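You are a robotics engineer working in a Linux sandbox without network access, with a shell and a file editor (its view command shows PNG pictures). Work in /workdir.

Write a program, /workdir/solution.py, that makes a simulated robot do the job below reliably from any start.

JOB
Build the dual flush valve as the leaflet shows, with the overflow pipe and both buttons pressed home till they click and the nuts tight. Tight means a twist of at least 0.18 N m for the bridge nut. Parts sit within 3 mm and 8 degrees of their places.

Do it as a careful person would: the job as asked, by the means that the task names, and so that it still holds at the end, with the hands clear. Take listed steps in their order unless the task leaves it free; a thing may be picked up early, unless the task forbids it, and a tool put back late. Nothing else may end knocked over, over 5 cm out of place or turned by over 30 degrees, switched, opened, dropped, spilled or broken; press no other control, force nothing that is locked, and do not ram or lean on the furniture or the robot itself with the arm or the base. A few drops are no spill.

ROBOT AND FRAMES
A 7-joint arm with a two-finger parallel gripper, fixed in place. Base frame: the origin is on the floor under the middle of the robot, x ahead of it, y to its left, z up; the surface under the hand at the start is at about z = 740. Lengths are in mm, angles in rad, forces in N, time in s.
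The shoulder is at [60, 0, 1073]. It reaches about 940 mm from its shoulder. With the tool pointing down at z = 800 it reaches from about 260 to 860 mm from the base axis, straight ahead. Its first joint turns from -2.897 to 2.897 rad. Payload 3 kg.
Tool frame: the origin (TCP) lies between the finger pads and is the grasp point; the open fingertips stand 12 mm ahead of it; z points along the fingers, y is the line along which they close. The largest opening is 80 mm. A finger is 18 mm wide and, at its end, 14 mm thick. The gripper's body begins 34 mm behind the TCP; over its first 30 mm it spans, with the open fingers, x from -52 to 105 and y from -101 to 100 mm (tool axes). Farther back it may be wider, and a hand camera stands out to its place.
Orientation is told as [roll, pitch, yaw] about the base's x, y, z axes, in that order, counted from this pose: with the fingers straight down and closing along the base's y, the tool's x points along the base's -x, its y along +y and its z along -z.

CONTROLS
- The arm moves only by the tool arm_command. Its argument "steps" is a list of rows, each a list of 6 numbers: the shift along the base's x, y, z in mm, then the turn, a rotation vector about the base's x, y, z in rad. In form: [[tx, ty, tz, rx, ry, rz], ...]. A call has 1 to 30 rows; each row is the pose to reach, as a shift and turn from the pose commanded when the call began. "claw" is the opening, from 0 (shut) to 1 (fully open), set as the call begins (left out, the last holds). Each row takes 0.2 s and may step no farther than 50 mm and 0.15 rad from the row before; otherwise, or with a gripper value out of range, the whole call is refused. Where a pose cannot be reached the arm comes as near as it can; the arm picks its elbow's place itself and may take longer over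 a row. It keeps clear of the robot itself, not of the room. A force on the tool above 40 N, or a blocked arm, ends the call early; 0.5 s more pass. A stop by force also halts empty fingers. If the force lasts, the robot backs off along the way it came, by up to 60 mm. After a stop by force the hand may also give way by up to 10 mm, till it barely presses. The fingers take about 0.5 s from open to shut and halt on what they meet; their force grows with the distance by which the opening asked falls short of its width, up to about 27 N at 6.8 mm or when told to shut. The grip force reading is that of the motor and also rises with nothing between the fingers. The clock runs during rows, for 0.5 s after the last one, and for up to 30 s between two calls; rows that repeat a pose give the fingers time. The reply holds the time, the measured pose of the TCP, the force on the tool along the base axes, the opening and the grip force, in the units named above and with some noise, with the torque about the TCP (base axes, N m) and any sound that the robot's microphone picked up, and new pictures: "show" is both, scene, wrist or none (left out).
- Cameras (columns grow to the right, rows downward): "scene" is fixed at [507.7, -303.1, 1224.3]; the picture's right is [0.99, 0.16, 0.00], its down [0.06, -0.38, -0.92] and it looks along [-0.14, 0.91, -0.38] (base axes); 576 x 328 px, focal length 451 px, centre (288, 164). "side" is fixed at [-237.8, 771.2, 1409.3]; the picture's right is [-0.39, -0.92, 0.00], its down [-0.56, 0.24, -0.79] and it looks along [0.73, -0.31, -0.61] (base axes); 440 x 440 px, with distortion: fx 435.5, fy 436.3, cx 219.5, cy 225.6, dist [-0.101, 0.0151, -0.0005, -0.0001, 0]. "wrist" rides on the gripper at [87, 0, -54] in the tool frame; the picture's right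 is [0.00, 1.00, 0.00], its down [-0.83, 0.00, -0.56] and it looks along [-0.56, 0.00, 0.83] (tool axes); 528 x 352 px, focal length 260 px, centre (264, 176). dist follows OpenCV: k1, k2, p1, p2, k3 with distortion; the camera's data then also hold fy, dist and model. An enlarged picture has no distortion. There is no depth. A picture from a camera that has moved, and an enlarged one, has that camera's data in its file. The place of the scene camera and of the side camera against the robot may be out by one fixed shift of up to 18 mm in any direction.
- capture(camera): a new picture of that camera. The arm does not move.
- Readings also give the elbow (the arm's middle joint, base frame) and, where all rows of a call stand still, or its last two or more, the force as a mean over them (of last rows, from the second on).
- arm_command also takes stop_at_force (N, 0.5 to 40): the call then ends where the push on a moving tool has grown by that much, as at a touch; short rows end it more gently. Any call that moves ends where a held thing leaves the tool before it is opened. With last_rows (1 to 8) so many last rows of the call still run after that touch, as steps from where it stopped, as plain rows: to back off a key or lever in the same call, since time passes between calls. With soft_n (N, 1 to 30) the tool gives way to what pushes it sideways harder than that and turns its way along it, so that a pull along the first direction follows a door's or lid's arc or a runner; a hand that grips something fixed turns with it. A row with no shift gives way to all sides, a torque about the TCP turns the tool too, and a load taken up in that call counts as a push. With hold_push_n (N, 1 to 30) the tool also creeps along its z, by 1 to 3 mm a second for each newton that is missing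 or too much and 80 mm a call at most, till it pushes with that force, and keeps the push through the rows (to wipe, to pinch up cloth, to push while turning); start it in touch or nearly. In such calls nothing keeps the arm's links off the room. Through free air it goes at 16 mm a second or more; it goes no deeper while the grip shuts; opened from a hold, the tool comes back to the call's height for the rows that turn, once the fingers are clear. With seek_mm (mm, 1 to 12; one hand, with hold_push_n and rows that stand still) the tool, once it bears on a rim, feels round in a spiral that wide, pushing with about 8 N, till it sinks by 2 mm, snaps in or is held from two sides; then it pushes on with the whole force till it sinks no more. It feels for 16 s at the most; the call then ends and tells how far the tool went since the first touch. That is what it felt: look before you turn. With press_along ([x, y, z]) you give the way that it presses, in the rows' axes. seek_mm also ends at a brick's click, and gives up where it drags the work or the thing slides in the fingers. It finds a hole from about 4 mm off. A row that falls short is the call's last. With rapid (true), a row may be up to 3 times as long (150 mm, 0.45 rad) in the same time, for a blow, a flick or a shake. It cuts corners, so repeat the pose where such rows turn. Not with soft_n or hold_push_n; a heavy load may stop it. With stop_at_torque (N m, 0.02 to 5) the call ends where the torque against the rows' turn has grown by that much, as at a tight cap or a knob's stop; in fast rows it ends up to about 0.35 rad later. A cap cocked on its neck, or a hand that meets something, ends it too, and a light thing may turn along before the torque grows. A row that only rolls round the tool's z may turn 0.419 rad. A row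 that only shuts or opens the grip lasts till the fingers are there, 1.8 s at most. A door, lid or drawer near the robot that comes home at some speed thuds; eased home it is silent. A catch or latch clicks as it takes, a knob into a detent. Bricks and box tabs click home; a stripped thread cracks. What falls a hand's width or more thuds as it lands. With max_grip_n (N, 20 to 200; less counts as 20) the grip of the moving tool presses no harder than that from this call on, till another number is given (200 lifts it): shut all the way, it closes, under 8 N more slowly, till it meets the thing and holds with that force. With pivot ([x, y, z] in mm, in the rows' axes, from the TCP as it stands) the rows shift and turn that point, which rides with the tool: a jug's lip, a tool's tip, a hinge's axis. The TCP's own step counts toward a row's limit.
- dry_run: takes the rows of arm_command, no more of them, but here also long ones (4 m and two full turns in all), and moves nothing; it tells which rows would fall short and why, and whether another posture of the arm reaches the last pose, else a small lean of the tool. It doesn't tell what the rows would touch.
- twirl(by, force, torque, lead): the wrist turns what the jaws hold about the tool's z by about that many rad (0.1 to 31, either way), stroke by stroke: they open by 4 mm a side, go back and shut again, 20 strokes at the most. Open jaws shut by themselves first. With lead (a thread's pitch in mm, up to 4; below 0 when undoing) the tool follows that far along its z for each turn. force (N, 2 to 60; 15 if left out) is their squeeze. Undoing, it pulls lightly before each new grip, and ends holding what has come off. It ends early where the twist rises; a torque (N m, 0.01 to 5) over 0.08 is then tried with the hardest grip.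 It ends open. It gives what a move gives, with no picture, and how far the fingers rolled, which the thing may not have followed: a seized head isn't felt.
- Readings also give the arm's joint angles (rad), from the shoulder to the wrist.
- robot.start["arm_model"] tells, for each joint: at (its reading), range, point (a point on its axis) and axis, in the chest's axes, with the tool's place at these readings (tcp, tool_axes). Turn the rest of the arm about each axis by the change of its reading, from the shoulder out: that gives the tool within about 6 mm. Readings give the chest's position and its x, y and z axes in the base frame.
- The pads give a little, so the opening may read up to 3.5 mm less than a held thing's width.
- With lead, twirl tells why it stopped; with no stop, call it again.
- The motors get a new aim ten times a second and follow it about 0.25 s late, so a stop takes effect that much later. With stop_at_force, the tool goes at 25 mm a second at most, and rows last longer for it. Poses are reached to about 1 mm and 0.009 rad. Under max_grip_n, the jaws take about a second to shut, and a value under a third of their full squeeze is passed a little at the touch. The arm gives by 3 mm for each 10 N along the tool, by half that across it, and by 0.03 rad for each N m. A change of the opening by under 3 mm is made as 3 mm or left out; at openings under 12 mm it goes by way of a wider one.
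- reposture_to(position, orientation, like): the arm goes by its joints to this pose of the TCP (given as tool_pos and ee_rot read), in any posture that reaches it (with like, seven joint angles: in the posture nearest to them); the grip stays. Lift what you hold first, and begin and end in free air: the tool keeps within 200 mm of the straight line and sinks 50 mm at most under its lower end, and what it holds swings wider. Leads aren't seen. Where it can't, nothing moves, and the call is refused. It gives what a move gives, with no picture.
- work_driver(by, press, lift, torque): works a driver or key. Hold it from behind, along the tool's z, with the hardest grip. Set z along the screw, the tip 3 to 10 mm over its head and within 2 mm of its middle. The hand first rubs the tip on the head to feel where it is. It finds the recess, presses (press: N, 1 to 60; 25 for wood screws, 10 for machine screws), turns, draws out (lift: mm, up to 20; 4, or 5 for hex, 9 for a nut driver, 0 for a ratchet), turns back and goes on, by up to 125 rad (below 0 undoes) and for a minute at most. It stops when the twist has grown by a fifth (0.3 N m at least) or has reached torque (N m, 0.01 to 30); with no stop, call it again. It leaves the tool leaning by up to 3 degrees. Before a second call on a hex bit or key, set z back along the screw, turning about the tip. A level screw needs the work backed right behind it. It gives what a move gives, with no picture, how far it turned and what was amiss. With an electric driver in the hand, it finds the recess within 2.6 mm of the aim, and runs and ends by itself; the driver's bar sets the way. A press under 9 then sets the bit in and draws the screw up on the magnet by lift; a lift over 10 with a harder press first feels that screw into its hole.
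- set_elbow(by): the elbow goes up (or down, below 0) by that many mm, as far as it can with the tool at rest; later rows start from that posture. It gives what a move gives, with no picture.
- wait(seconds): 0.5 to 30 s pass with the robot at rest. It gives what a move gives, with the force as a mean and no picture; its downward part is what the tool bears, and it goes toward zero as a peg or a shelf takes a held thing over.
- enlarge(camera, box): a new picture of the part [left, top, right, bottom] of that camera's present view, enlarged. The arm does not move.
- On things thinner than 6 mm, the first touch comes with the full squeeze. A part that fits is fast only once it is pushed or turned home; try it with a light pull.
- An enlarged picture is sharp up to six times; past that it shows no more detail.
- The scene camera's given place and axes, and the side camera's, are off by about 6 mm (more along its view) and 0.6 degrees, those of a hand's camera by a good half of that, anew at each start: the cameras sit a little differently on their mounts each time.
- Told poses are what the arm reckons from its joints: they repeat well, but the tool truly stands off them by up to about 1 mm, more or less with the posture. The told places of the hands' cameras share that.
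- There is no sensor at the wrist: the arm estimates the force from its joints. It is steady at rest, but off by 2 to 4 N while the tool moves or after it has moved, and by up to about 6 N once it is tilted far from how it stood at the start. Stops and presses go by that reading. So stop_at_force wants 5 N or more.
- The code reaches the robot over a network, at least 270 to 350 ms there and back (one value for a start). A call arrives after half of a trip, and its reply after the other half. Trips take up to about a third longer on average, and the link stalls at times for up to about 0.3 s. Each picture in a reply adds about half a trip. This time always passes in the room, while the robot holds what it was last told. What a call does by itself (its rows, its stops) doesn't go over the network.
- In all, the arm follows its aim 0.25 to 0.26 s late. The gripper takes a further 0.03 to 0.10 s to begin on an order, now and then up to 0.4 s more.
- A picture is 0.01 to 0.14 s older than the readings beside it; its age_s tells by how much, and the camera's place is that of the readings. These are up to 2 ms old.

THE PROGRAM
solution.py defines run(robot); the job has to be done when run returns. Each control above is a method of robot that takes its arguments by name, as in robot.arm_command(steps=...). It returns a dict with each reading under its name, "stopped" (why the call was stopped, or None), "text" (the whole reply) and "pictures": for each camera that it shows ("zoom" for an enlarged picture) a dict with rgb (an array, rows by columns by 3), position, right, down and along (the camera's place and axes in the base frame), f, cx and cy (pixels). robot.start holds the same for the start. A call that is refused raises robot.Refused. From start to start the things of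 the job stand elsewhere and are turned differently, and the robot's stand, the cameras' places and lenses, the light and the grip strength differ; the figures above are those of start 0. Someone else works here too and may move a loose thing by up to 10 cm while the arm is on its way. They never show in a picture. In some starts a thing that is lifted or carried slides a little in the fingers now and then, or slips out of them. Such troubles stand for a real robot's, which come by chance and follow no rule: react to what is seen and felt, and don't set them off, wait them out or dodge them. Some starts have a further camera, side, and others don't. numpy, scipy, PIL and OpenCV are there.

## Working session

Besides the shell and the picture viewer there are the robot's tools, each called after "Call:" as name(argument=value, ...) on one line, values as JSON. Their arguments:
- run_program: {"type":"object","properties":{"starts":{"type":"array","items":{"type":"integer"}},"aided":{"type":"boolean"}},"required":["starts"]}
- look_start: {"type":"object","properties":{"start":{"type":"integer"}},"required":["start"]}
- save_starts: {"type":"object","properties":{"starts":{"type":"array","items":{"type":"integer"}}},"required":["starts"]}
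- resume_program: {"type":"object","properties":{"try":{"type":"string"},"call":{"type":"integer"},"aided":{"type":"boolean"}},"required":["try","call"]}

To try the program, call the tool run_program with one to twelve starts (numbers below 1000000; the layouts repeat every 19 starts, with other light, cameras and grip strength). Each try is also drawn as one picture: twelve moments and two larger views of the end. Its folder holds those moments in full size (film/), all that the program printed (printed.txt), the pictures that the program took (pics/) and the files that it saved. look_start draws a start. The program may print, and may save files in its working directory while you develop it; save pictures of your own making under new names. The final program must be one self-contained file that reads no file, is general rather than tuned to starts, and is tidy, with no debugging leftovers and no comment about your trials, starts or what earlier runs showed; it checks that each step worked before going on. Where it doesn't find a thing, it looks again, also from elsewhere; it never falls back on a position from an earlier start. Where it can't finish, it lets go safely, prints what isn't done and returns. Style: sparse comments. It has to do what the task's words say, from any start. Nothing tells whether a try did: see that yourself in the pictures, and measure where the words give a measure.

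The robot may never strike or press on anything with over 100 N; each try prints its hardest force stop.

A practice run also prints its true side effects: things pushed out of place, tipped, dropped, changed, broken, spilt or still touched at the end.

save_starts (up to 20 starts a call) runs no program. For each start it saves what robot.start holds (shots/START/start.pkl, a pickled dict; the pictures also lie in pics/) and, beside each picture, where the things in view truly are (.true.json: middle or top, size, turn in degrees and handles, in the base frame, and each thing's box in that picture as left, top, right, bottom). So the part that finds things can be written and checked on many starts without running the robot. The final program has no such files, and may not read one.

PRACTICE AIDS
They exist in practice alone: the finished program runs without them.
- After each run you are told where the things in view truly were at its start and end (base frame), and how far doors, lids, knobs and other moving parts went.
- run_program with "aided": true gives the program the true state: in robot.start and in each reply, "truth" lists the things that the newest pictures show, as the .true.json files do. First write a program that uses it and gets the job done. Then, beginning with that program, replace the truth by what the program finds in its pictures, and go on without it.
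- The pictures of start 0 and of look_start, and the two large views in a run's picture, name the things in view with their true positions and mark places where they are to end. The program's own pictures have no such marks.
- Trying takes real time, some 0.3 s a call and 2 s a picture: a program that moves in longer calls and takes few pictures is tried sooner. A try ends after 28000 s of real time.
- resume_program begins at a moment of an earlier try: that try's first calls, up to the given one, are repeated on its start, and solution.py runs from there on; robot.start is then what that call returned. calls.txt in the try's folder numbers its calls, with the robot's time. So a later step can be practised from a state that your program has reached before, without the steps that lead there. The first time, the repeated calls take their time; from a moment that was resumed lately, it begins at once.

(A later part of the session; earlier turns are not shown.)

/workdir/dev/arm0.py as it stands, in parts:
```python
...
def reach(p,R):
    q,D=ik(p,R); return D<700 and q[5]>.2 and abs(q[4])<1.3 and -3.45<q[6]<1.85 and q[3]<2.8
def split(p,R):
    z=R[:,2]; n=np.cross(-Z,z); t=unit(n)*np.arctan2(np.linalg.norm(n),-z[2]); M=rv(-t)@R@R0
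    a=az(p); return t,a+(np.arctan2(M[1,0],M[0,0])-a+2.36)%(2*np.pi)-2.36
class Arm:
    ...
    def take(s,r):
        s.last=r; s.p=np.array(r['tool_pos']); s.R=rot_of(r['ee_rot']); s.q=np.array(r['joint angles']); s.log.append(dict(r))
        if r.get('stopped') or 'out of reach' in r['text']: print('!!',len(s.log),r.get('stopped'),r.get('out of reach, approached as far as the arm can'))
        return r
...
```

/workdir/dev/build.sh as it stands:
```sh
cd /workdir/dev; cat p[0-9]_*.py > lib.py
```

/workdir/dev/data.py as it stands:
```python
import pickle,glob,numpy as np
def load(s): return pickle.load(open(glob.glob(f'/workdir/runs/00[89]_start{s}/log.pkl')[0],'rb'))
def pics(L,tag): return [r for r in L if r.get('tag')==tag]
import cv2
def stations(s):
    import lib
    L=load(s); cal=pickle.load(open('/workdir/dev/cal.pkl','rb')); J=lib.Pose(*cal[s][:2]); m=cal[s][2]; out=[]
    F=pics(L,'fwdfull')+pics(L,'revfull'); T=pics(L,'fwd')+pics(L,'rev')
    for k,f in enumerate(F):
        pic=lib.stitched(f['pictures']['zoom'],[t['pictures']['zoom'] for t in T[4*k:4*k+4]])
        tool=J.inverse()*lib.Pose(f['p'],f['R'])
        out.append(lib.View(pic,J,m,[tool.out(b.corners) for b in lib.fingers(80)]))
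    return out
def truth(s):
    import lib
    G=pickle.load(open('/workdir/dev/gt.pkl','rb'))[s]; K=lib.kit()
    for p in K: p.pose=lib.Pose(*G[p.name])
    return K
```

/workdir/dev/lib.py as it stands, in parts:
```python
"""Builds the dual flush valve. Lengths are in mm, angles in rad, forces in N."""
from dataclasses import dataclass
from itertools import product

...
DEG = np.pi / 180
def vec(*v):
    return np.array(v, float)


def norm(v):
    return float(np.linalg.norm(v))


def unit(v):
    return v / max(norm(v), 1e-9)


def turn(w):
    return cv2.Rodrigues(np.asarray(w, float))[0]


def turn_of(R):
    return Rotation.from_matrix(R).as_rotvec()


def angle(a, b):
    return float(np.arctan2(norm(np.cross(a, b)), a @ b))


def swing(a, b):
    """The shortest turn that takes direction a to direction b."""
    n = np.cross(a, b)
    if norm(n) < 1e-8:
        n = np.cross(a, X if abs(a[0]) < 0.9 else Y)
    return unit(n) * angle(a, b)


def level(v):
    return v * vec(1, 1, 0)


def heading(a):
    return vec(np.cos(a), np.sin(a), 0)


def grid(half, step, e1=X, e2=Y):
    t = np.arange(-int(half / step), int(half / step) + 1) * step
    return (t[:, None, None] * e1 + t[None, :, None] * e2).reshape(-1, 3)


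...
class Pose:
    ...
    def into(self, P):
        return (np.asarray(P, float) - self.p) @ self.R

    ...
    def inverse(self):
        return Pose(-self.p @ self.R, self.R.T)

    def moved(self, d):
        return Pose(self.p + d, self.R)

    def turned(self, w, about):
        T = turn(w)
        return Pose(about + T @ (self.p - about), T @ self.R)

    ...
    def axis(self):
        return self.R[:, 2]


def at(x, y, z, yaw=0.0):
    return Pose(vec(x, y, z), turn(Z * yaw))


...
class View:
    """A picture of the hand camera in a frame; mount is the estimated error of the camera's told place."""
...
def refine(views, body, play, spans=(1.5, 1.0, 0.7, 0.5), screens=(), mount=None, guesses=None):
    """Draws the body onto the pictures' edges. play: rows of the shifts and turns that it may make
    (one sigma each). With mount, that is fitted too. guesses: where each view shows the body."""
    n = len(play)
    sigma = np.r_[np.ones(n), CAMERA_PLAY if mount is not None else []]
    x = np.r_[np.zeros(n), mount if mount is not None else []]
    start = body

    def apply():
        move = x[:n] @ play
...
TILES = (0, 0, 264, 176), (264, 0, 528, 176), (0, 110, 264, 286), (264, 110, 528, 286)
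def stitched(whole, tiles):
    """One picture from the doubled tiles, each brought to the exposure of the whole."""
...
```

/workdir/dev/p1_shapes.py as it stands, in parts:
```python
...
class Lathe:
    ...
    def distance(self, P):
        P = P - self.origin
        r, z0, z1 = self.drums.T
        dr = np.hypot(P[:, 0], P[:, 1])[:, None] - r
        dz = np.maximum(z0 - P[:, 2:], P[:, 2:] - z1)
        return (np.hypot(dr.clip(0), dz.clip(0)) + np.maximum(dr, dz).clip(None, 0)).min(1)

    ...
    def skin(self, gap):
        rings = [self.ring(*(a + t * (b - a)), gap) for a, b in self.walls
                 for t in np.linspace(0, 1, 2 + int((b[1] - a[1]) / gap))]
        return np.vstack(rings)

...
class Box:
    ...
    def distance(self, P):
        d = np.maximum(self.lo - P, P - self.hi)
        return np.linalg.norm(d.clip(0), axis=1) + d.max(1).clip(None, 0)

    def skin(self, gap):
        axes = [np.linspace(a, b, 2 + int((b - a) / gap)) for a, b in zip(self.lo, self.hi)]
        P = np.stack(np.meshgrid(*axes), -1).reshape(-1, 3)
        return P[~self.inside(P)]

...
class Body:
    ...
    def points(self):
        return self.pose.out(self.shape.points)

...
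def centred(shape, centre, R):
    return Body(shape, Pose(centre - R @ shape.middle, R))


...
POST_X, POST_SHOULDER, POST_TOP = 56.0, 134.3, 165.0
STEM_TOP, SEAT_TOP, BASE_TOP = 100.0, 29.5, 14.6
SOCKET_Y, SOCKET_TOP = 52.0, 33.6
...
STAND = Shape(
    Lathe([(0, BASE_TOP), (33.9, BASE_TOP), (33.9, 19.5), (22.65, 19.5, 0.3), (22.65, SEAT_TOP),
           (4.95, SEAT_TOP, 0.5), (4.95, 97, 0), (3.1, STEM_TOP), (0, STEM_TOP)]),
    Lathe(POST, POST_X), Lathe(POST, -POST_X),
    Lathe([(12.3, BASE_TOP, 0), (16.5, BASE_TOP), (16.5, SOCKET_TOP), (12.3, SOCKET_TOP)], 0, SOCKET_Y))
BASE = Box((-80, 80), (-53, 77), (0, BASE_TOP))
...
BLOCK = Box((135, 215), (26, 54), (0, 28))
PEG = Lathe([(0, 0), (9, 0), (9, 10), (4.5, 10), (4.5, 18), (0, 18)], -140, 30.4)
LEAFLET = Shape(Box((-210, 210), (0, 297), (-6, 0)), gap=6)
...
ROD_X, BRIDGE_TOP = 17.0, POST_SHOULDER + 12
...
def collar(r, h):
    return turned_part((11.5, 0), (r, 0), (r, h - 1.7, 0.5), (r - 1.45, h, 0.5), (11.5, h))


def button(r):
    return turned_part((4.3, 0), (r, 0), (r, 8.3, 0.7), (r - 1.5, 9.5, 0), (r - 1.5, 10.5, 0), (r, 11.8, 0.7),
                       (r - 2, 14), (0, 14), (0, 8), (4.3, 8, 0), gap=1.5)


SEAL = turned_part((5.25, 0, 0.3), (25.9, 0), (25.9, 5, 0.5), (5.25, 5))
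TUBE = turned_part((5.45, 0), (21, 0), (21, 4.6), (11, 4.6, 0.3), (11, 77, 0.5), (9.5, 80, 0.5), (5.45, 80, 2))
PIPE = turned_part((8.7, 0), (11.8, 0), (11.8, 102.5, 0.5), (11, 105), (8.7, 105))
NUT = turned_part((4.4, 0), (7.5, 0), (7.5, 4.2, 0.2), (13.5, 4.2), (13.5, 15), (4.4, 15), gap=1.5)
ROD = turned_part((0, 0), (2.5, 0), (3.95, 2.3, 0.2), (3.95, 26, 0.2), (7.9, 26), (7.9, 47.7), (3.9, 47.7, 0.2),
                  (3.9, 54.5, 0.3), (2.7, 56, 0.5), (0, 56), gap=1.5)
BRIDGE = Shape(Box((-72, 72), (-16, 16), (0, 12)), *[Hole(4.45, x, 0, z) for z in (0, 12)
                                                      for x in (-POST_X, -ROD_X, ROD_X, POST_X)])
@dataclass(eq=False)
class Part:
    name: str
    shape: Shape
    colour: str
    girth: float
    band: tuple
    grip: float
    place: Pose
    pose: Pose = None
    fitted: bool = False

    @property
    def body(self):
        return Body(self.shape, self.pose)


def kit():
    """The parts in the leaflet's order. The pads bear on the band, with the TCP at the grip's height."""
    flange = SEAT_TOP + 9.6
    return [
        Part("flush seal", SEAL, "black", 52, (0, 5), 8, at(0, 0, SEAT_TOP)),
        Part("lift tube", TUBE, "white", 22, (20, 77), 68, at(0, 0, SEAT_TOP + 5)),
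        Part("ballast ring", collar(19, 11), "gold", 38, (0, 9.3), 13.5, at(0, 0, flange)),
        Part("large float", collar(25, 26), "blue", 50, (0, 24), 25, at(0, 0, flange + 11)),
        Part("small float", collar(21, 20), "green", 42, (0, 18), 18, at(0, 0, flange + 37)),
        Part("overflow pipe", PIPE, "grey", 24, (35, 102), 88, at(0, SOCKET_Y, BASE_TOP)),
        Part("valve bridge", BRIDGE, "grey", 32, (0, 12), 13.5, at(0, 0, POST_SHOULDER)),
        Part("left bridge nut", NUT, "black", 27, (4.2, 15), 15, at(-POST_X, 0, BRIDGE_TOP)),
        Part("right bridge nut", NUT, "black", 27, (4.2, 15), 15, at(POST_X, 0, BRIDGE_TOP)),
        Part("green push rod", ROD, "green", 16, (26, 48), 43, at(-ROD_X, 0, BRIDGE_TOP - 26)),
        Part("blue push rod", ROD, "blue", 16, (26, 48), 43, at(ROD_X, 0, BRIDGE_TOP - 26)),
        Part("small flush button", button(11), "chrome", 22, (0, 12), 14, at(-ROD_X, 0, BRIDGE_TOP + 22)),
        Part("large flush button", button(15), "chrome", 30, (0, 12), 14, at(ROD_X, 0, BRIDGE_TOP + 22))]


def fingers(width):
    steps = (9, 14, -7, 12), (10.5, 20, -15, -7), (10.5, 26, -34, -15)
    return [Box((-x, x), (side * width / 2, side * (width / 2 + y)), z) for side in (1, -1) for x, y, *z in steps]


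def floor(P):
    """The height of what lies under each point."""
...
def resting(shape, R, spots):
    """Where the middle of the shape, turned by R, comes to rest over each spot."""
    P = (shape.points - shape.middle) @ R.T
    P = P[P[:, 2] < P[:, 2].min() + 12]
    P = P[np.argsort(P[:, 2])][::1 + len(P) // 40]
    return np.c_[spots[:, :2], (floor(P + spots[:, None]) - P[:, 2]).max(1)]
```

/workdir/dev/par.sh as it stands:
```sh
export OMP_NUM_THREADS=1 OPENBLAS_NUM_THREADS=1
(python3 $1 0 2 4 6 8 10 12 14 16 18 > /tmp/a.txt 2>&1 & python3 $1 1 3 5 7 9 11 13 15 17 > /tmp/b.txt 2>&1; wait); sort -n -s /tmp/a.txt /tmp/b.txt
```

```bash
cd /workdir/dev; cat > p4_arm.py <<'E'


# ---------------------------------------------------------------- the arm

DOWNWARD = np.diag([-1.0, 1, -1])
LENS = vec(87, 0, -54)
LENS_AXES = np.array([[0, 1, 0], [-0.8274, 0, -0.5617], [-0.5617, 0, 0.8274]])
UPPER_ARM, FOREARM, WRIST_OFFSET, HAND_LENGTH = 326.6, 392.8, 88.0, 207.0
SHOULDER_KINK, ELBOW_KINK = 0.2554, 0.2116


def bearing(v):
    return float(np.arctan2(v[1], v[0]))


def hand_attitude(yaw, lean=0.0, towards=0.0):
    """Fingers down and turned by yaw, then leant so that they point a little towards that bearing."""
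    return turn(lean * heading(towards - np.pi / 2)) @ turn(Z * yaw) @ DOWNWARD


def posture(tool, shoulder):
    """The joint angles with the elbow straight up, the wrist's distance, the wrist and the elbow."""
    z = tool.axis
    d = tool.p - HAND_LENGTH * z - shoulder
    forearm = unit(unit(level(d)) - 0.6 * Z)
    for _ in range(12):
        across = unit(forearm - (forearm @ z) * z)
        wrist = d - WRIST_OFFSET * across
        out, stretch = unit(level(wrist)), norm(wrist)
        span, rise = min(max(stretch, 150), UPPER_ARM + FOREARM - 0.5), np.arcsin(wrist[2] / stretch)
        slope = rise - np.arccos((FOREARM ** 2 + span ** 2 - UPPER_ARM ** 2) / (2 * FOREARM * span)) - ELBOW_KINK
        forearm = unit(0.5 * forearm + np.cos(slope) * out + np.sin(slope) * Z)
    upper = rise + np.arccos((UPPER_ARM ** 2 + span ** 2 - FOREARM ** 2) / (2 * UPPER_ARM * span))
    side, bend = np.cross(Z, out), np.cross(forearm, z)
    q2 = np.pi / 2 - upper - SHOULDER_KINK
    q7 = np.arctan2(across @ tool.R[:, 1], -across @ tool.R[:, 0])
    q = vec(bearing(out), q2, 0, np.pi / 2 - slope - q2, np.arctan2(np.cross(side, bend) @ forearm, side @ bend),
            angle(forearm, z), q7 - 2 * np.pi * (q7 > 2.36))
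    elbow = UPPER_ARM * (np.cos(upper) * out + np.sin(upper) * Z)
    return q, stretch, shoulder + wrist, shoulder + elbow


def strain(tool, shoulder):
    """How awkward the pose is for the arm; infinite where it is out of reach."""
    q, stretch, _, _ = posture(tool, shoulder)
    nearest = norm(level(tool.out(LENS) - shoulder))
    if stretch > 703 or nearest < 310 or q[3] > 2.85 or q[5] < 0.15 or abs(q[4]) > 1.35 or not -3.5 < q[6] < 1.9:
        return np.inf
    return (2 * abs(q[6] + 0.5) + 5 * abs(q[4]) + 0.3 * max(0, stretch - 680) + 30 * max(0, 0.4 - q[5])
            + 0.1 * max(0, 380 - nearest))


def course(a, b, shoulder, stride=45.0, twist=0.13):
    """Poses from a to b, round the shoulder and within the range of the last joint."""
    def coordinates(pose):
        tilt, d = swing(-Z, pose.axis), pose.p - shoulder
        yaw = bearing((turn(-tilt) @ pose.R @ DOWNWARD)[:, 0])
        return np.r_[norm(level(d)), bearing(d), d[2], tilt, (yaw - bearing(d) + 2.36) % (2 * np.pi)]

    start, change = coordinates(a), coordinates(b) - coordinates(a)
    length = norm(change[:3] * [1, start[0] + max(0, change[0]), 1])
    n = int(np.ceil(max(length / stride, (norm(change[3:6]) + abs(change[6] + change[1])) / twist, 1)))
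    poses = []
    for c in start + change * np.arange(1, n + 1)[:, None] / n:
        R = turn(c[3:6]) @ turn(Z * (c[6] + c[1] - 2.36)) @ DOWNWARD
        poses.append(Pose(shoulder + c[0] * heading(c[1]) + c[2] * Z, R))
    return poses


class Arm:
    """The robot in a frame of our choice. aim is the pose last commanded, tool the pose measured."""

    def __init__(self, robot):
        self.robot, self.frame, self.mount = robot, at(0, 0, 0), np.zeros(6)
        self.shoulder = vec(*robot.start["chest position"]) + robot.start["arm_model"]["point"][0]
        self.white = np.full(3, np.nan)
        self.aim = None
        self.note(robot.start)

    def work_in(self, frame):
        back = frame.inverse()
        self.frame = self.frame * frame
        self.shoulder, self.aim, self.tool = back.out(self.shoulder), back * self.aim, back * self.tool

    def note(self, reply, aim=None):
        self.reply, self.width = reply, reply["width"]
        R = Rotation.from_euler("xyz", reply["ee_rot"]).as_matrix() @ DOWNWARD
        self.tool = self.frame.inverse() * Pose(vec(*reply["tool_pos"]), R)
        self.aim = self.tool
        if aim is not None and not reply.get("stopped"):
            shift, twist = self.tool.p - aim.p, turn_of(self.tool.R @ aim.R.T)
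            if norm(shift) < 2 and norm(twist) < 0.02:
                self.aim = aim.turned(0.4 * twist, aim.p).moved(0.4 * shift)
        return reply

    def rows(self, poses):
        return [list(self.frame.R @ (pose.p - self.aim.p)) + list(self.frame.R @ turn_of(pose.R @ self.aim.R.T))
                for pose in poses]

    def move(self, goal, stride=45.0, **options):
        """Returns why the move was stopped, or None."""
        poses = course(self.aim, goal, self.shoulder, stride)
        for k in range(0, len(poses), 20):
            leg = poses[k:k + 20]
            if self.note(self.robot.arm_command(steps=self.rows(leg), **options), leg[-1])["stopped"]:
                break
        return self.reply["stopped"]

    def grip(self, width, **options):
        self.note(self.robot.arm_command(steps=[[0] * 6] * 2, claw=min(width / 80, 1), **options), self.aim)

    def can_follow(self, poses):
        return not self.robot.dry_run(steps=self.rows(poses)).get("would fall short")

    def straighten(self):
        """Brings the elbow back on top if it has wandered; wants free air."""
        q = posture(self.tool, self.shoulder)[0]
        q[0] += bearing(self.frame.R[:, 0])
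        if np.abs(q - self.reply["joint angles"]).max() > 0.5:
            with suppress(self.robot.Refused):
                self.note(self.robot.reposture_to(position=list(self.reply["tool_pos"]),
                                                  orientation=list(self.reply["ee_rot"]), like=list(q)))

    def view(self, picture):
        view = View(picture, self.frame, self.mount, [self.tool.out(box.corners) for box in fingers(self.width)])
        view.white = self.white
        return view

    def enlarged(self, box):
        return self.robot.enlarge(camera="wrist", box=[int(edge) for edge in box])["pictures"]["zoom"]

    def look(self, point=None, radius=None):
        """The hand camera's whole view, or that of a ball round the point."""
        if point is None:
            return self.view(self.enlarged((0, 0, 528, 352)))
        q = turn(self.mount[3:]).T @ (LENS_AXES @ (self.tool.into(point) - LENS) - self.mount[:3])
        half = vec(3, 2) * np.clip(round(130 * radius / q[2]), 15, 88)
        middle = np.clip(np.round(260 * q[:2] / q[2]) + [264, 176], half, [528, 352] - half)
        view = self.view(self.enlarged(np.r_[middle - half, middle + half]))
        view.white = self.white * [1, 1, np.nan]
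        return view

    def panorama(self):
        return self.view(stitched(self.enlarged((0, 0, 528, 352)), [self.enlarged(box) for box in TILES]))


def facing(point, R, distance):
    """The tool's pose with the point in the middle of the hand camera's view."""
    return Pose(point - R @ (LENS + distance * LENS_AXES[2]), R)
E
cat > p5_plan.py <<'E'


# ---------------------------------------------------------------- planning

HAND = [Box((-26, 26), (-102, 102), (-64, -34)), Box((-32, 32), (-102, 102), (-100, -64)),
        Box((-53, -26), (-20, 20), (-88, -35)), Box((68, 106), (-16, 16), (-78, -34)),
        Box((26, 76), (-9, 9), (-96, -56)), Box((-46, 46), (-46, 46), (-230, -100))]
HAND_SKIN = np.vstack([box.skin(12) for box in HAND[:4]])
PALM, ARM_RADIUS = 34.0, 62.0
# Room left for whatever stands beside the board.
KEEP_OUT = np.vstack([Box((side * x, side * 480), (-210, 150), (z - 1, z)).skin(12)
                      for side in (1, -1) for x, z in ((348, 42), (392, 72))])
FIXTURE = np.vstack([piece.skin(4) for piece in (*STAND.pieces, BASE, BLOCK, PEG)])
STANDOFF = 50.0
SPOTS = [vec(x, y, 0) for x in range(-280, 281, 20) for y in range(-150, 51, 20)]


@cache
def finger_skin(width):
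    return np.vstack([box.skin(3 if box.hi[2] > 0 else 8) for box in fingers(width)])


@cache
def hand_bounds(width):
    boxes = fingers(width) + HAND
    return np.array([box.lo for box in boxes]), np.array([box.hi for box in boxes])


class Room:
    """What the hand must keep clear of."""

    def __init__(self, shoulder, leaflet, bodies):
        self.shoulder, self.leaflet, self.bodies = shoulder, leaflet, bodies
        clouds = [FIXTURE, KEEP_OUT] + [body.points for body in bodies]
        self.points = np.vstack(clouds + [leaflet.out(LEAFLET.pieces[0].skin(9))])

    def plus(self, body):
        return Room(self.shoulder, self.leaflet, self.bodies + [body])

    def gap(self, tool, width, load=None, most=12.0):
        """The least distance of the hand and of what it holds from the room, up to most."""
        lo, hi = hand_bounds(round(width))
        P = tool.into(self.points)
        gap = most
        if load is not None:
            close = P[np.abs(P - load.centre).max(1) < load.shape.reach + most]
            gap = load.distance(close).min(initial=gap)
        P = P[((P > lo.min(0) - most) & (P < hi.max(0) + most)).all(1)]
        for box_lo, box_hi in zip(lo, hi):
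            d = np.maximum(box_lo - P, P - box_hi)
            d = d[d.max(1) < gap]
            gap = (np.linalg.norm(d.clip(0), axis=1) + d.max(1).clip(None, 0)).min(initial=gap)
        return gap

    def arm_clear(self, tool):
        _, _, wrist, elbow = posture(tool, self.shoulder)
        high = self.points[self.points[:, 2] > wrist[2] - 2 * ARM_RADIUS]
        return all(np.linalg.norm(high - p, axis=1).min(initial=np.inf) > ARM_RADIUS
                   for p in (wrist, 0.8 * wrist + 0.2 * elbow, tool.p - HAND_LENGTH * tool.axis))

    def cost(self, poses, width, least=1.8):
        """How tight and how awkward these poses are; infinite where one of them is impossible."""
        gap = 8.0
        for pose in poses:
            gap = min(self.gap(pose, width, most=gap), height(pose.out(HAND_SKIN)) - 1)
            if gap < least:
                return np.inf
        if not self.arm_clear(poses[0]):
            return np.inf
        lean = angle(poses[0].axis, -Z) / DEG
        return 0.5 * lean + 60 / gap + max(strain(pose, self.shoulder) for pose in (poses[0], poses[-1]))

    def route(self, start, goal, width, load=None):
        """The corners of the lowest free way up, across and down, or None."""
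        for lift in range(0, 300, 15):
            z = max(start.p[2], goal.p[2]) + lift
            a, b = (pose.moved(Z * (z - pose.p[2])) for pose in (start, goal))
            way = course(a, b, self.shoulder, 14, 0.1)
            margin = min([14] + [self.gap(pose, width, load, 15) - 1 for pose in (start, goal)] * (lift == 0))
            if all(self.gap(pose, width, load, margin) >= max(margin, 6) for pose in way[::5] + way):
                return [a, b, goal]
        return None


def height(P):
    return float((P[:, 2] - floor(P)).min())


@dataclass
class Grasp:
    tool: Pose
    width: float
    cost: float

    @property
    def before(self):
        return self.tool.moved(-STANDOFF * self.tool.axis)


def grasps(room, part, pose, pitch):
    """The free ways to take the part, best first. pitch: the fingers' slant against the part's axis."""
    low, high = part.band
    line = pose.out(np.linspace(low, high, int(high - low) + 1)[:, None] * Z)
    room = room.plus(Body(part.shape, pose))
    spins = np.arange(0, 360, 10) * DEG if part.shape.round else np.array([0, np.pi])
    if part.shape.round and abs(pose.axis[2]) < 0.99:
        spins += bearing(pose.R[2])
    found = []
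    for spin in spins:
        R = pose.R @ turn(Z * spin) @ DOWNWARD @ turn(Y * pitch)
        if R[2, 2] > -0.6 or abs(R[2, 1]) > 0.42 or pitch and abs(R[2, 1]) > 0.2 and pose.axis[2] < 0.99:
            continue
        p = pose.out(Z * max((low + high) / 2, high - 11)) - 3 * R[:, 2] if pitch else pose.out(Z * part.grip)
        for width in part.girth + 14, part.girth + 7:
            sunk = 1.9 - min(height(Pose(p, R).out(finger_skin(w))) for w in (width, part.girth))
            tool = Pose(p + max(0.0, sunk) * Z, R)
            x, _, z = tool.into(line).T
            covered = ((abs(x) < 7) & (z > -5) & (z < 10.5)).sum()
            if covered < 5:
                continue
            way = [tool.moved(d) for d in (0 * Z, 15 * Z, 35 * Z, -20 * tool.axis, -STANDOFF * tool.axis)]
            cost = room.cost(way, width) + 40 / min(covered, 10) + 20 * abs(R[2, 1])
            if cost < np.inf:
                found.append(Grasp(tool, width, cost))
                break
    return sorted(found, key=lambda grasp: grasp.cost)


def slant(held):
    return angle(held.axis, -Z)


def fitting(room, part, held):
    """The best pose in which to let the part go at its place; held is its pose in the tool's frame."""
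    if slant(held) > (52 if part.shape is ROD else 6) * DEG:
        return None
    best = np.inf, None
    for spin in np.arange(0, 360, 6 if part.shape.round else 180) * DEG:
        tool = part.place * at(0, 0, 0, spin) * held.inverse()
        if not part.place.p[:2].any():
            tool = tool.moved(Z * max(0, part.tip + 4 - PALM - tool.p[2]))
        if strain(tool, room.shoulder) < best[0]:
            rise = part.tip + HOVER - (tool * held).p[2]
            cost = room.cost([tool.moved(Z * z) for z in np.linspace(0, rise, 4)], part.girth + 8, 1.0)
            best = min(best, (cost, tool), key=lambda option: option[0])
    return best[1]


def setting_down(room, part, held, tilts, depth):
    """A pose in which to set the part down so that it can go on in so many regrasps, or None."""
    room_at = [np.hypot(*(room.points[room.points[:, 2] > 2] - spot)[:, :2].T).min() for spot in SPOTS]
    merit = [min(free, 110) - 0.3 * abs(norm(level(spot - room.shoulder)) - 590) for spot, free in zip(SPOTS, room_at)]
    spots = []
    for k in np.argsort(merit)[::-1]:
        if room_at[k] > part.shape.reach + 15 and all(norm(SPOTS[k] - spot) > 70 for spot in spots):
            spots.append(SPOTS[k])
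    now = np.arctan2(held.axis[0], -held.axis[2])
    trials = 0
    for tilt, slack in tilts:
        options = []
        for pitch in sorted(np.arange(-48, 49, 2) * DEG, key=abs):
            miss = abs(abs((now - pitch + np.pi) % (2 * np.pi) - np.pi) - tilt)
            R = DOWNWARD @ turn(Y * pitch)
            load = Pose(0 * Z, R) * held
            tool = Pose(-Z * load.out(part.shape.points)[:, 2].min() - level((R @ held.out(part.shape.middle))), R)
            lowest = min(tool.out(P)[:, 2].min() for P in (finger_skin(part.girth), HAND_SKIN - 2 * tool.R[2]))
            if miss <= slack and lowest > 1:
                options.append((3 * miss + abs(pitch), tool))
        if not options:
            continue
        tool = min(options, key=lambda option: option[0])[1]
        poses = [at(*spot, yaw) * tool for spot in spots[:5] for yaw in np.arange(0, 360, 20) * DEG]
        costs = [room.cost([pose, pose.moved(Z * 40)], part.girth + 12, 1.0) + 0.2 * k for k, pose in enumerate(poses)]
        for k in np.argsort(costs):
            if costs[k] == np.inf or trials > 25:
                break
            trials += 1
            load = poses[k] * held
            R = turn(swing(load.axis, Z if tilt == 0 else unit(level(load.axis)))) @ load.R
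            centre = resting(part.shape, R, load.out(part.shape.middle)[None])[0]
            rest = centred(part.shape, centre, R).pose
            if depth is None or plan(room, part, rest, depth):
                return poses[k], rest
    return None


def rests(part):
    """The tilts in which the part may be set down, each with the error that it rights by itself."""
    squat = part.shape.hi[2] < part.girth
    return [(0, (26 if part.shape is NUT else 34 if squat else 8) * DEG)] * (part.shape is not ROD) + \\
        [(np.pi / 2, 14 * DEG)] * (part.shape.round and part.shape is not SEAL)


def plan(room, part, pose, depth):
    """A grasp from which the part gets to its place with so many regrasps, or None."""
    pitches = range(0, 1 + (140 if depth else 50 * (part.shape is ROD)), 5 if depth == 0 else 10)
    for size in pitches:
        options = [g for pitch in {size, -size} for g in grasps(room, part, pose, pitch * DEG)[:1]]
        for grasp in sorted(options, key=lambda g: g.cost):
            held = grasp.tool.inverse() * pose
            if setting_down(room, part, held, rests(part), depth - 1) if depth else fitting(room, part, held):
                return grasp
    return None
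E
python3 - <<'E'
s=open('p0_head.py').read()
s=s.replace("from dataclasses import dataclass\n","from contextlib import suppress\nfrom dataclasses import dataclass\nfrom functools import cache\n")
open('p0_head.py','w').write(s)
s=open('p1_shapes.py').read()
a=s.index('def kit():'); b=s.index('def fingers')
s=s[:a]+'''def kit():
    """The parts in the leaflet's order."""
    flange, tube_top = SEAT_TOP + 9.6, SEAT_TOP + 85
    rod_foot, rod_top = BRIDGE_TOP - 26, BRIDGE_TOP + 30
    return [
        Part("flush seal", SEAL, "black", 52, (0, 5), 8, at(0, 0, SEAT_TOP), STEM_TOP),
        Part("lift tube", TUBE, "white", 22, (20, 77), 68, at(0, 0, SEAT_TOP + 5), STEM_TOP),
        Part("ballast ring", collar(19, 11), "gold", 38, (0, 9), 13, at(0, 0, flange), tube_top),
        Part("large float", collar(25, 26), "blue", 50, (0, 24), 25, at(0, 0, flange + 11), tube_top),
        Part("small float", collar(21, 20), "green", 42, (0, 18), 18, at(0, 0, flange + 37), tube_top),
        Part("overflow pipe", PIPE, "grey", 24, (35, 102), 88, at(0, SOCKET_Y, BASE_TOP), SOCKET_TOP),
        Part("valve bridge", BRIDGE, "grey", 32, (0, 12), 13, at(0, 0, POST_SHOULDER), POST_TOP),
        Part("left bridge nut", NUT, "black", 27, (4, 15), 15, at(-POST_X, 0, BRIDGE_TOP), POST_TOP),
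        Part("right bridge nut", NUT, "black", 27, (4, 15), 15, at(POST_X, 0, BRIDGE_TOP), POST_TOP),
        Part("green push rod", ROD, "green", 16, (26, 48), 43, at(-ROD_X, 0, rod_foot), BRIDGE_TOP),
        Part("blue push rod", ROD, "blue", 16, (26, 48), 43, at(ROD_X, 0, rod_foot), BRIDGE_TOP),
        Part("small flush button", button(11), "chrome", 22, (0, 12), 14, at(-ROD_X, 0, rod_top - 8), rod_top),
        Part("large flush button", button(15), "chrome", 30, (0, 12), 14, at(ROD_X, 0, rod_top - 8), rod_top)]


'''+s[b:]
s=s.replace('''class Part:
    name: str''','''class Part:
    """The pads bear on the band, girth apart, with the TCP at grip; tip is the top of what guides it home."""

    name: str''').replace("    place: Pose\n","    place: Pose\n    tip: float\n")
open('p1_shapes.py','w').write(s)
s=open('p5_plan.py').read()
s=s.replace("STANDOFF = 50.0","STANDOFF, HOVER = 50.0, 22.0")
open('p5_plan.py','w').write(s)
E
sh build.sh; cat > g0.py <<'E'
from lib import *
from data import *
import time,sys
cal=pickle.load(open('cal.pkl','rb')); LF=pickle.load(open('leaf.pkl','rb'))
for s in map(int,sys.argv[1:]):
    K=truth(s); sh=Pose(*cal[s][:2]).into([60,0,1073]); leaf=Pose(*LF[s]).moved(3*Z); t0=time.time(); line=[]
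    for p in K:
        room=Room(sh,leaf,[q.body for q in K if q is not p]); txt=p.name.split()[0][0]+p.name.split()[-1][:3]+':'; pose=p.pose
        if pose.axis[2]>.999 and p.shape is not SEAL: pose=Pose(vec(*pose.p[:2],0 if pose.p[2]>-4 else -9),pose.R)
        for depth in range(3):
            g=plan(room,p,pose,depth)
            if g: break
        else: txt+='FAIL'
        while g:
            held=g.tool.inverse()*pose
            txt+='[l%.0f p%.0f g%.0f]'%(angle(g.tool.axis,-Z)/DEG,slant(held)/DEG,room.gap(g.tool,g.width)) if depth or slant(held)>.05 or g.cost>35 or txt[-1]!=':' else ''
            if depth==0:
                f=fitting(room,p,held)
                if s==3: txt+='(y%.0f g%.1f)'%(bearing(-f.R[:,0])/DEG,room.gap(f,p.girth+8))
                break
            depth-=1; tool,pose=setting_down(room,p,held,rests(p),depth)
            txt+='>(%.0f,%.0f l%.0f t%.0f)'%(*pose.p[:2],angle(tool.axis,-Z)/DEG,angle((tool*held).axis,Z)/DEG)
            g=plan(room,p,pose,depth)
        p.pose=p.place
        if txt[-1]!=':': line.append(txt)
    print('%2d'%s,'%2.0fs'%(time.time()-t0),*line,flush=True)
E
timeout 550 sh par.sh g0.py
```

```text
Traceback (most recent call last):
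  File "/workdir/dev/g0.py", line 1, in <module>
    from lib import *
  File "/workdir/dev/lib.py", line 1151
    return [(0, (26 if part.shape is NUT else 34 if squat else 8) * DEG)] * (part.shape is not ROD) + \\
                                                                                                       ^
SyntaxError: unexpected character after line continuation character
Traceback (most recent call last):
  File "/workdir/dev/g0.py", line 1, in <module>
    from lib import *
  File "/workdir/dev/lib.py", line 1151
    return [(0, (26 if part.shape is NUT else 34 if squat else 8) * DEG)] * (part.shape is not ROD) + \\
                                                                                                       ^
SyntaxError: unexpected character after line continuation character
```

```bash
cd /workdir/dev; python3 - <<'E'
s=open('p5_plan.py').read()
a=s.index('    squat = part.shape'); b=s.index('def plan(')
s=s[:a]+'''    upright = 0, DEG * (26 if part.shape is NUT else 34 if part.shape.hi[2] < part.girth else 8)
    lying = np.pi / 2, 14 * DEG
    return [lying] if part.shape is ROD else [upright] if part.shape in (SEAL, BRIDGE) else [upright, lying]


'''+s[b:]
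open('p5_plan.py','w').write(s)
E
sh build.sh; timeout 550 sh par.sh g0.py
```

```text
(no output)
```

```bash
cd /workdir/dev; cat /tmp/a.txt /tmp/b.txt; pkill -f g0.py; export OMP_NUM_THREADS=1 OPENBLAS_NUM_THREADS=1; timeout 200 python3 -m cProfile -s cumtime g0.py 3 | head -30 | cut -c1-600
```

```text
 0 13s ltub:[l10 p10 g12]>(280,50 l10 t0)[l0 p0 g12] rnut:[l10 p10 g4]>(220,-130 l10 t0)[l0 p0 g12] brod:FAIL
 2 51s ltub:[l10 p10 g12]>(260,-150 l10 t0)[l0 p0 g12] lnut:[l15 p80 g12]>(-216,-144 l10 t90)[l31 p60 g4]>(-220,-150 l40 t20)[l0 p0 g12] lbut:FAIL
 4  7s brod:FAIL
 6 13s ltub:[l20 p20 g12]>(-120,-150 l20 t0)[l0 p0 g12] lbut:[l20 p20 g4]>(220,-130 l20 t0)[l0 p0 g12]
 8 11s rnut:[l10 p10 g10]>(-220,-110 l10 t0)[l0 p0 g12]
10  8s
12 18s fsea:FAIL brin:[l23 p0 g5] lnut:[l1 p40 g12]>(-160,-130 l40 t0)[l0 p0 g8] brod:[l10 p10 g8]
14  8s
16 10s rnut:[l10 p10 g9]>(-240,-30 l10 t0)[l0 p0 g12] grod:[l10 p10 g6]
18 13s rnut:[l10 p10 g9]>(-220,-150 l10 t0)[l0 p0 g12] grod:[l15 p15 g6] sbut:[l13 p20 g7]>(-220,-150 l20 t0)[l0 p0 g12]
 1 16s ltub:FAIL vbri:[l10 p10 g12]>(-220,-150 l10 t0)[l0 p0 g12] sbut:[l24 p60 g12]>(-155,-154 l30 t90)[l40 p50 g12]>(-160,-150 l18 t32)[l0 p0 g12]
 3 13s fsea:(y142 g4.0) ltub:(y140 g7.5) brin:(y136 g4.0) lflo:(y136 g4.0) sflo:[l10 p10 g8]>(-220,-150 l10 t0)[l0 p0 g12](y142 g6.2) opip:(y98 g8.3) vbri:(y-180 g12.0) lnut:[l10 p10 g10]>(-220,-150 l10 t0)[l0 p0 g12](y-180 g3.4) rnut:(y114 g3.0) grod:(y138 g5.0) brod:(y136 g5.0) sbut:(y136 g7.5) lbut:(y148 g8.9)
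 3 16s fsea:(y142 g4.0) ltub:(y140 g7.5) brin:(y136 g4.0) lflo:(y136 g4.0) sflo:[l10 p10 g8]>(-220,-150 l10 t0)[l0 p0 g12](y142 g6.2) opip:(y98 g8.3) vbri:(y-180 g12.0) lnut:[l10 p10 g10]>(-220,-150 l10 t0)[l0 p0 g12](y-180 g3.4) rnut:(y114 g3.0) grod:(y138 g5.0) brod:(y136 g5.0) sbut:(y136 g7.5) lbut:(y148 g8.9)
         10012847 function calls (9810797 primitive calls) in 16.522 seconds

   Ordered by: cumulative time

   ncalls  tottime  percall  cumtime  percall filename:lineno(function)
    383/1    0.005    0.000   16.527   16.527 {built-in method builtins.exec}
        1    0.002    0.002   16.527   16.527 g0.py:1(<module>)
     2888    0.038    0.000   13.965    0.005 lib.py:1022(cost)
    21/19    0.001    0.000   12.195    0.642 lib.py:1155(plan)
     8567    2.836    0.000    9.768    0.001 lib.py:1001(gap)
       25    0.047    0.002    7.373    0.295 lib.py:1061(grasps)
       30    0.035    0.001    6.566    0.219 lib.py:1094(fitting)
        4    0.547    0.137    4.440    1.110 lib.py:1110(setting_down)
   463918    4.137    0.000    4.137    0.000 {method 'reduce' of 'numpy.ufunc' objects}
     7054    1.135    0.000    4.097    0.001 lib.py:833(posture)
     5264    0.033    0.000    3.023    0.001 lib.py:855(strain)
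     9844    2.121    0.000    2.123    0.000 lib.py:68(into)
370773/183403    0.052    0.000    2.072    0.000 {built-in method builtins.max}
     5370    0.004    0.000    2.044    0.000 lib.py:1032(<genexpr>)
   214248    0.076    0.000    1.930    0.000 {method 'max' of 'numpy.ndarray' objects}
     8774    0.008    0.000    1.929    0.000 {method 'all' of 'numpy.ndarray' objects}
     8774    0.004    0.000    1.921    0.000 _methods.py:66(_all)
   214248    0.045    0.000    1.854    0.000 _methods.py:41(_amax)
   478475    0.895    0.000    1.706    0.000 _linalg.py:2623(norm)
     1790    0.094    0.000    1.518    0.001 lib.py:1016(arm_clear)
   370301    0.241    0.000    1.371    0.000 lib.py:19(norm)
       56    0.004    0.000    1.355    0.024 __init__.py:1(<module>)
   268056    0.274    0.000    1.300    0.000 lib.py:23(unit)
    30073    0.357    0.000    1.179    0.000 numeric.py:1556(cross)
```

```bash
cd /workdir/dev; cat > p5_plan.py <<'E'


# ---------------------------------------------------------------- planning

HAND = [Box((-25, 25), (-102, 102), (-64, -34)), Box((-32, 32), (-102, 102), (-100, -64)),
        Box((-53, -25), (-20, 20), (-88, -35)), Box((68, 106), (-15, 15), (-78, -35)),
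        Box((25, 76), (-9, 9), (-96, -56)), Box((-46, 46), (-46, 46), (-230, -100))]
HAND_SKIN = np.vstack([box.skin(14) for box in HAND[:4]])
PALM, ARM_RADIUS = 34.0, 62.0
# Room left for whatever stands beside the board.
KEEP_OUT = np.vstack([Box((side * x, side * 480), (-210, 150), (z - 1, z)).skin(12)
                      for side in (1, -1) for x, z in ((348, 42), (392, 72))])
FIXTURE = np.vstack([piece.skin(4) for piece in (*STAND.pieces, BASE, BLOCK, PEG)])
LEAFLET_SKIN = LEAFLET.pieces[0].skin(8)
STANDOFF, HOVER = 50.0, 22.0
SPOTS = np.array([(x, y, 0.0) for x in range(-280, 281, 20) for y in range(-150, 51, 20)])


@cache
def finger_skin(width):
    return np.vstack([box.skin(4) for box in fingers(width)[::3]] + [box.corners for box in fingers(width)])


@cache
def hand_bounds(width):
    boxes = fingers(width)[:3] + HAND
    return np.array([[box.lo, box.hi] for box in boxes], np.float32).transpose(1, 2, 0)[..., None]


def height(P):
    return float((P[:, 2] - floor(P)).min())


class Room:
    """What the hand must keep clear of."""

    def __init__(self, shoulder, leaflet, bodies):
        self.shoulder, self.leaflet, self.bodies = shoulder, leaflet, bodies
        self.points = np.vstack([FIXTURE, KEEP_OUT, leaflet.out(LEAFLET_SKIN)] + [b.points for b in bodies])
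        self.columns = np.ascontiguousarray(self.points.T, np.float32)

    def plus(self, body):
        return Room(self.shoulder, self.leaflet, self.bodies + [body])

    def gap(self, tool, width, load=None, most=12.0):
        """The least distance of the hand and of what it holds from the room, up to most."""
        P = tool.R.T.astype(np.float32) @ (self.columns - tool.p[:, None].astype(np.float32))
        gap = most
        if load is not None:
            close = np.abs(P - load.centre[:, None].astype(np.float32)).max(0) < load.shape.reach + most
            gap = load.distance(P[:, close].T).min(initial=gap)
        x, y, z = P[0], np.abs(P[1], out=P[1]), P[2]
        body = (z < most - PALM) & (y < 102 + most) & ((abs(x) < 53 + most) | (abs(x - 53) < 53 + most) & (y < 30))
        P = P[:, body | (z < 12 + most) & (abs(x) < 11 + most) & (y < width / 2 + 26 + most)]
        lo, hi = hand_bounds(round(width))
        d = np.maximum(lo - P[:, None], P[:, None] - hi)
        return float((np.sqrt((np.maximum(d, 0) ** 2).sum(0)) + np.minimum(d.max(0), 0)).min(initial=gap))

    def arm_clear(self, tool):
        _, _, wrist, elbow = posture(tool, self.shoulder)
        return all(((self.columns - p[:, None].astype(np.float32)) ** 2).sum(0).min() > ARM_RADIUS ** 2
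                   for p in (wrist, 0.8 * wrist + 0.2 * elbow, tool.p - HAND_LENGTH * tool.axis))

    def cost(self, poses, width, least=1.8):
        """How tight and how awkward these poses are; infinite where one of them is impossible."""
        gap = min(8.0, height(poses[0].out(HAND_SKIN)))
        for pose in poses:
            gap = self.gap(pose, width, most=gap) if gap >= least else gap
        if gap < least:
            return np.inf
        cost = max(strain(pose, self.shoulder) for pose in (poses[0], poses[-1]))
        if cost == np.inf or not self.arm_clear(poses[0]):
            return np.inf
        return cost + 0.5 * angle(poses[0].axis, -Z) / DEG + 90 / gap

    def route(self, start, goal, width, load=None):
        """The corners of the lowest free way up, across and down, or None."""
        for lift in range(0, 300, 15):
            z = max(start.p[2], goal.p[2]) + lift
            a, b = (pose.moved(Z * (z - pose.p[2])) for pose in (start, goal))
            way = course(a, b, self.shoulder, 14, 0.1)
            margin = 14 if lift else max(6, min(self.gap(pose, width, load, 15) for pose in (start, goal)) - 1)
            if all(self.gap(pose, width, load, margin) >= margin and height(pose.out(HAND_SKIN)) > 20
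                   for pose in way[::5] + way):
                return [a, b, goal]
        return None


@dataclass
class Grasp:
    tool: Pose
    girth: float
    width: float
    cost: float

    @property
    def before(self):
        return self.tool.moved(-STANDOFF * self.tool.axis)


def holds(part, pose, pitch):
    """Tool poses with the pads across the part, the girth there and the line on which they bear.
    pitch is the fingers' slant against the part's axis, or None for a hold by the two ends."""
    low, high = part.band
    spins = np.arange(0, 360, 10) * DEG if part.shape.round else np.array([0, np.pi])
    if part.shape.round and abs(pose.axis[2]) < 0.99:
        spins += bearing(pose.R[2])
    line = pose.out(np.arange(low, high + 1)[:, None] * Z)
    for spin in spins:
        R = pose.R @ turn(Z * spin) @ DOWNWARD
        if pitch is None:
            middle = pose.out(part.shape.middle)
            for side in R @ turn(X * np.pi / 2), R @ turn(-X * np.pi / 2):
                yield Pose(middle - 3 * side[:, 2], side), part.shape.hi[2], middle + grid(2, 1, *side.T[::2])[::3]
        elif pitch == 0:
            yield Pose(pose.out(Z * part.grip), R), part.girth, line
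        else:
            R = R @ turn(Y * pitch)
            for z in np.arange(max((low + high) / 2, high - 11), low + 2, -max(8, (high - low) / 5)):
                yield Pose(pose.out(Z * z) - 3 * R[:, 2], R), part.girth, line


def grasps(room, part, pose, pitch):
    """The free ways to take the part at this pitch."""
    for hold, girth, line in holds(part, pose, pitch):
        roll = abs(hold.R[2, 1])
        if hold.axis[2] > -0.6 or roll > 0.42:
            continue
        for width in girth + 14, girth + 7:
            sunk = 1.9 - min(height(hold.out(finger_skin(w))) for w in (width, girth))
            tool = hold.moved(max(0.0, sunk) * Z)
            x, _, z = tool.into(line).T
            covered = ((abs(x) < 7) & (z > -5) & (z < 10.5)).sum()
            if covered >= 5:
                way = [tool.moved(d) for d in (0 * Z, 15 * Z, 35 * Z, -20 * tool.axis, -STANDOFF * tool.axis)]
                cost = room.cost(way, width) + 60 / min(covered, 12) + 20 * roll + 0.1 * norm(hold.p - line[-1])
                if cost < np.inf:
                    yield Grasp(tool, girth, width, cost)
                    break


def may_fit(part, held):
    """Whether the part can go to its place as it is held; held is its pose in the tool's frame."""
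    return angle(held.axis, -Z) < DEG * {ROD: 52, NUT: 4, PIPE: 11, BRIDGE: 11}.get(part.shape, 21)


def fitting(room, part, held):
    """The best pose in which to let the part go at its place, or None."""
    best = np.inf, None
    for spin in np.arange(0, 360, 6 if part.shape.round else 180) * DEG * may_fit(part, held):
        tool = part.place * at(0, 0, 0, spin) * held.inverse()
        if not part.place.p[:2].any():
            tip = tool.into(Z * part.tip)[2] - 11 * np.sin(angle(tool.axis, -Z))
            tool = tool.moved(Z * max(0, 4 - PALM - tip) / -tool.axis[2])
        if may_fit(part, held) and strain(tool, room.shoulder) + 11 < best[0]:
            rise = part.tip + HOVER - (tool * held).p[2]
            cost = room.cost([tool.moved(Z * z) for z in np.linspace(0, rise, 4)], part.girth + 8, 1.0)
            best = min(best, (cost, tool), key=lambda option: option[0])
    return best[1]


def release(part, held, girth, lying):
    """How to hold the tool over level ground so that the part, let go, comes to rest upright or lying.
    Returns the tool's pose and the angle that the part has left to fall, or None."""
    squat = part.shape.hi[2] < part.girth
    slack = DEG * (14 if lying else 26 if part.shape is NUT else 34 if squat else 8 if part.shape is not ROD else 1)
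    axis = DOWNWARD @ held.axis
    fault = swing(axis, unit(level(axis)) if lying else Z)
    for left in np.arange(0, min(slack, norm(fault)) + 1e-6, 2 * DEG):
        R = turn(fault - unit(fault) * left) @ DOWNWARD
        load = Body(part.shape, Pose(0 * Z, R) * held)
        tool = Pose(-Z * load.points[:, 2].min() - level(load.centre), R)
        if tool.axis[2] < -0.66 and min(tool.out(finger_skin(girth + 8))[:, 2].min(),
                                        tool.out(HAND_SKIN)[:, 2].min() - 3) > 1:
            return tool, left
    return None


def effort(part, held, girth):
    """What is still to do with the part held so, in the units of Room.cost."""
    if may_fit(part, held):
        return 0.0
    upright = part.shape is not ROD and release(part, held, girth, False)
    if upright:
        return 50 + upright[1] / DEG
    if part.shape.round and part.shape is not SEAL and release(part, held, girth, True):
        return 80 if part.shape is ROD else 150
    return np.inf


def plan(room, part, pose, most=np.inf):
    """The best grasp of the part with less than that effort left after it, or None."""
    around = room.plus(Body(part.shape, pose))
    best = np.inf, None
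    pitches = [0] + [sign * size * DEG for size in range(5, 181, 5) for sign in (1, -1)]
    for pitch in pitches + [None] * (part.shape is ROD):
        slant = abs(pitch or 0) / DEG
        if 25 + 0.5 * min(slant, 21) + 50 * (slant > 52) > best[0] or slant > 85 and most < 80:
            continue
        for grasp in sorted(grasps(around, part, pose, pitch), key=lambda g: g.cost)[:2]:
            held = grasp.tool.inverse() * pose
            left = effort(part, held, grasp.girth)
            if left < most and grasp.cost + left < best[0] and (left or fitting(room, part, held)):
                best = grasp.cost + left, grasp
    return best[1]


def open_spots(room, radius):
    """Places on the board with the most room round them, in easy reach."""
    things = room.points[room.points[:, 2] > 2, :2]
    free = np.array([np.hypot(*(things - spot[:2]).T).min() for spot in SPOTS])
    merit = np.minimum(free, 110) - 0.3 * abs(np.hypot(*(SPOTS - room.shoulder)[:, :2].T) - 590)
    spots = []
    for k in np.argsort(-merit):
        if free[k] > radius + 15 and all(norm(SPOTS[k] - spot) > 70 for spot in spots):
            spots.append(SPOTS[k])
    return spots[:6]


def setting_down(room, part, held, girth, aside=False):
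    """The tool's pose for setting the part down so that it can be taken better, and where it will rest."""
    for lying in (False, True) if part.shape is not ROD or aside else (True,):
        way = release(part, held, girth, lying)
        if way is None:
            continue
        poses = [at(*spot, yaw) * way[0] for spot in open_spots(room, part.shape.reach)
                 for yaw in np.arange(0, 360, 30) * DEG]
        costs = [room.cost([pose, pose.moved(Z * 40)], girth + 8, 1.0) + 0.2 * k for k, pose in enumerate(poses)]
        best, found = (np.inf, None), 0
        for k in np.argsort(costs)[:20]:
            if costs[k] == np.inf or found > 3 * lying:
                break
            load = poses[k] * held
            R = turn(swing(load.axis, unit(level(load.axis)) if lying else Z)) @ load.R
            rest = centred(part.shape, resting(part.shape, R, load.out(part.shape.middle)[None])[0], R).pose
            grasp = plan(room, part, rest, 79 if lying and part.shape is not ROD else 1)
            if grasp is not None:
                found += 1
                best = min(best, (grasp.cost + costs[k], (poses[k], rest)), key=lambda option: option[0])
        if found:
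            return best[1]
    return None
E
sh build.sh; cat > g0.py <<'E'
from lib import *
from data import *
import time,sys
cal=pickle.load(open('cal.pkl','rb')); LF=pickle.load(open('leaf.pkl','rb'))
for s in map(int,sys.argv[1:]):
    K=truth(s); sh=Pose(*cal[s][:2]).into([60,0,1073]); leaf=Pose(*LF[s]).moved(3*Z); t0=time.time(); line=[]
    for p in K:
        room=Room(sh,leaf,[q.body for q in K if q is not p]); txt=p.name.split()[0][0]+p.name.split()[-1][:3]+':'; pose=p.pose
        if pose.axis[2]>.999 and p.shape is not SEAL: pose=Pose(vec(*pose.p[:2],0 if pose.p[2]>-4 else -9),pose.R)
        for n in range(4):
            g=plan(room,p,pose)
            if not g: txt+='FAIL'; break
            held=g.tool.inverse()*pose; sl=angle(held.axis,-Z)
            txt+='[l%.0f p%.0f g%.0f c%.0f%s]'%(angle(g.tool.axis,-Z)/DEG,sl/DEG,room.gap(g.tool,g.width),g.cost,' ax'*(g.girth!=p.girth)) if sl>.05 or g.cost>45 or txt[-1]!=':' else ''
            if fitting(room,p,held): break
            r=setting_down(room,p,held,g.girth)
            if not r: txt+='NOSET'; break
            tool,pose=r
            txt+='>(%.0f,%.0f l%.0f t%.0f)'%(*pose.p[:2],angle(tool.axis,-Z)/DEG,angle((tool*held).axis,Z)/DEG)
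        p.pose=p.place
        if txt[-1]!=':': line.append(txt)
    print('%2d'%s,'%2.0fs'%(time.time()-t0),*line,flush=True)
E
sed -i 's/python3 \$1/timeout 540 python3 $1/g' par.sh; sh par.sh g0.py
```

```text
 0  5s fsea:[l5 p5 g12 c26] ltub:[l10 p10 g12 c30] rnut:[l10 p10 g5 c43]>(220,-130 l10 t0)[l0 p0 g12 c18] brod:FAIL
 1  4s ltub:FAIL sflo:[l11 p10 g12 c32] vbri:[l10 p10 g12 c33] sbut:[l13 p75 g2 c61]>(-160,-150 l45 t30)[l0 p0 g12 c20]
 2  6s ltub:[l10 p10 g12 c31] lnut:[l4 p95 g12 c21]>(-226,-146 l5 t90)[l22 p70 g12 c43]>(-220,-150 l44 t26)[l0 p0 g12 c18] lbut:FAIL
 3  4s sflo:[l5 p5 g9 c28] lnut:[l15 p15 g8 c28]>(-220,-150 l15 t0)[l0 p0 g12 c18]
 4  8s grod:[l5 p5 g10 c24] brod:[l12 p85 g4 c45]NOSET
 5 10s sflo:[l7 p30 g12 c23]>(-120,-150 l30 t0)[l0 p0 g12 c20] grod:[l5 p95 g12 c28]NOSET sbut:[l10 p10 g8 c29]
 6  9s fsea:[l5 p5 g12 c26] ltub:[l25 p25 g9 c32]>(-120,-150 l25 t0)[l0 p0 g12 c19] lbut:[l20 p20 g4 c50]
 7  3s lbut:[l15 p20 g8 c45]
 8  4s rnut:[l10 p10 g10 c25]>(-220,-110 l10 t0)[l0 p0 g12 c18]
 9 10s ltub:[l25 p25 g12 c32]>(40,-130 l25 t0)[l0 p0 g12 c19] sflo:[l26 p0 g8 c54] rnut:[l1 p45 g12 c25]>(-220,-150 l43 t2)[l0 p0 g12 c18] grod:[l5 p5 g6 c28]
10  3s
11  6s fsea:[l5 p5 g12 c26] sflo:[l12 p10 g7 c34] vbri:[l35 p35 g2 c72]>(-140,-150 l35 t0)[l0 p0 g12 c20] lnut:[l10 p10 g8 c25]>(-140,-150 l10 t0)[l0 p0 g12 c18] rnut:FAIL lbut:[l5 p5 g7 c29]
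12  5s fsea:[l5 p5 g5 c31] brin:[l23 p0 g5 c58] lnut:[l1 p40 g12 c31]>(-160,-130 l40 t0)[l0 p0 g8 c19] brod:[l15 p15 g9 c27]
13  4s brin:[l22 p0 g12 c47] vbri:[l20 p20 g8 c41]>(-140,-150 l20 t0)[l0 p0 g12 c21]
14  3s
15  4s lnut:[l10 p10 g4 c36]>(-200,-130 l10 t0)[l0 p0 g12 c18] rnut:[l0 p50 g12 c28]>(-200,-130 l44 t6)[l0 p0 g12 c18]
16  5s rnut:[l5 p15 g12 c27]>(-240,-30 l15 t0)[l0 p0 g12 c18] grod:[l10 p10 g6 c27]
17  4s lnut:[l3 p20 g7 c29]>(-240,-150 l20 t0)[l0 p0 g12 c18]
18  6s rnut:[l5 p15 g9 c27]>(-220,-150 l15 t0)[l0 p0 g12 c18] grod:[l15 p15 g6 c34] sbut:[l15 p20 g12 c43]
```

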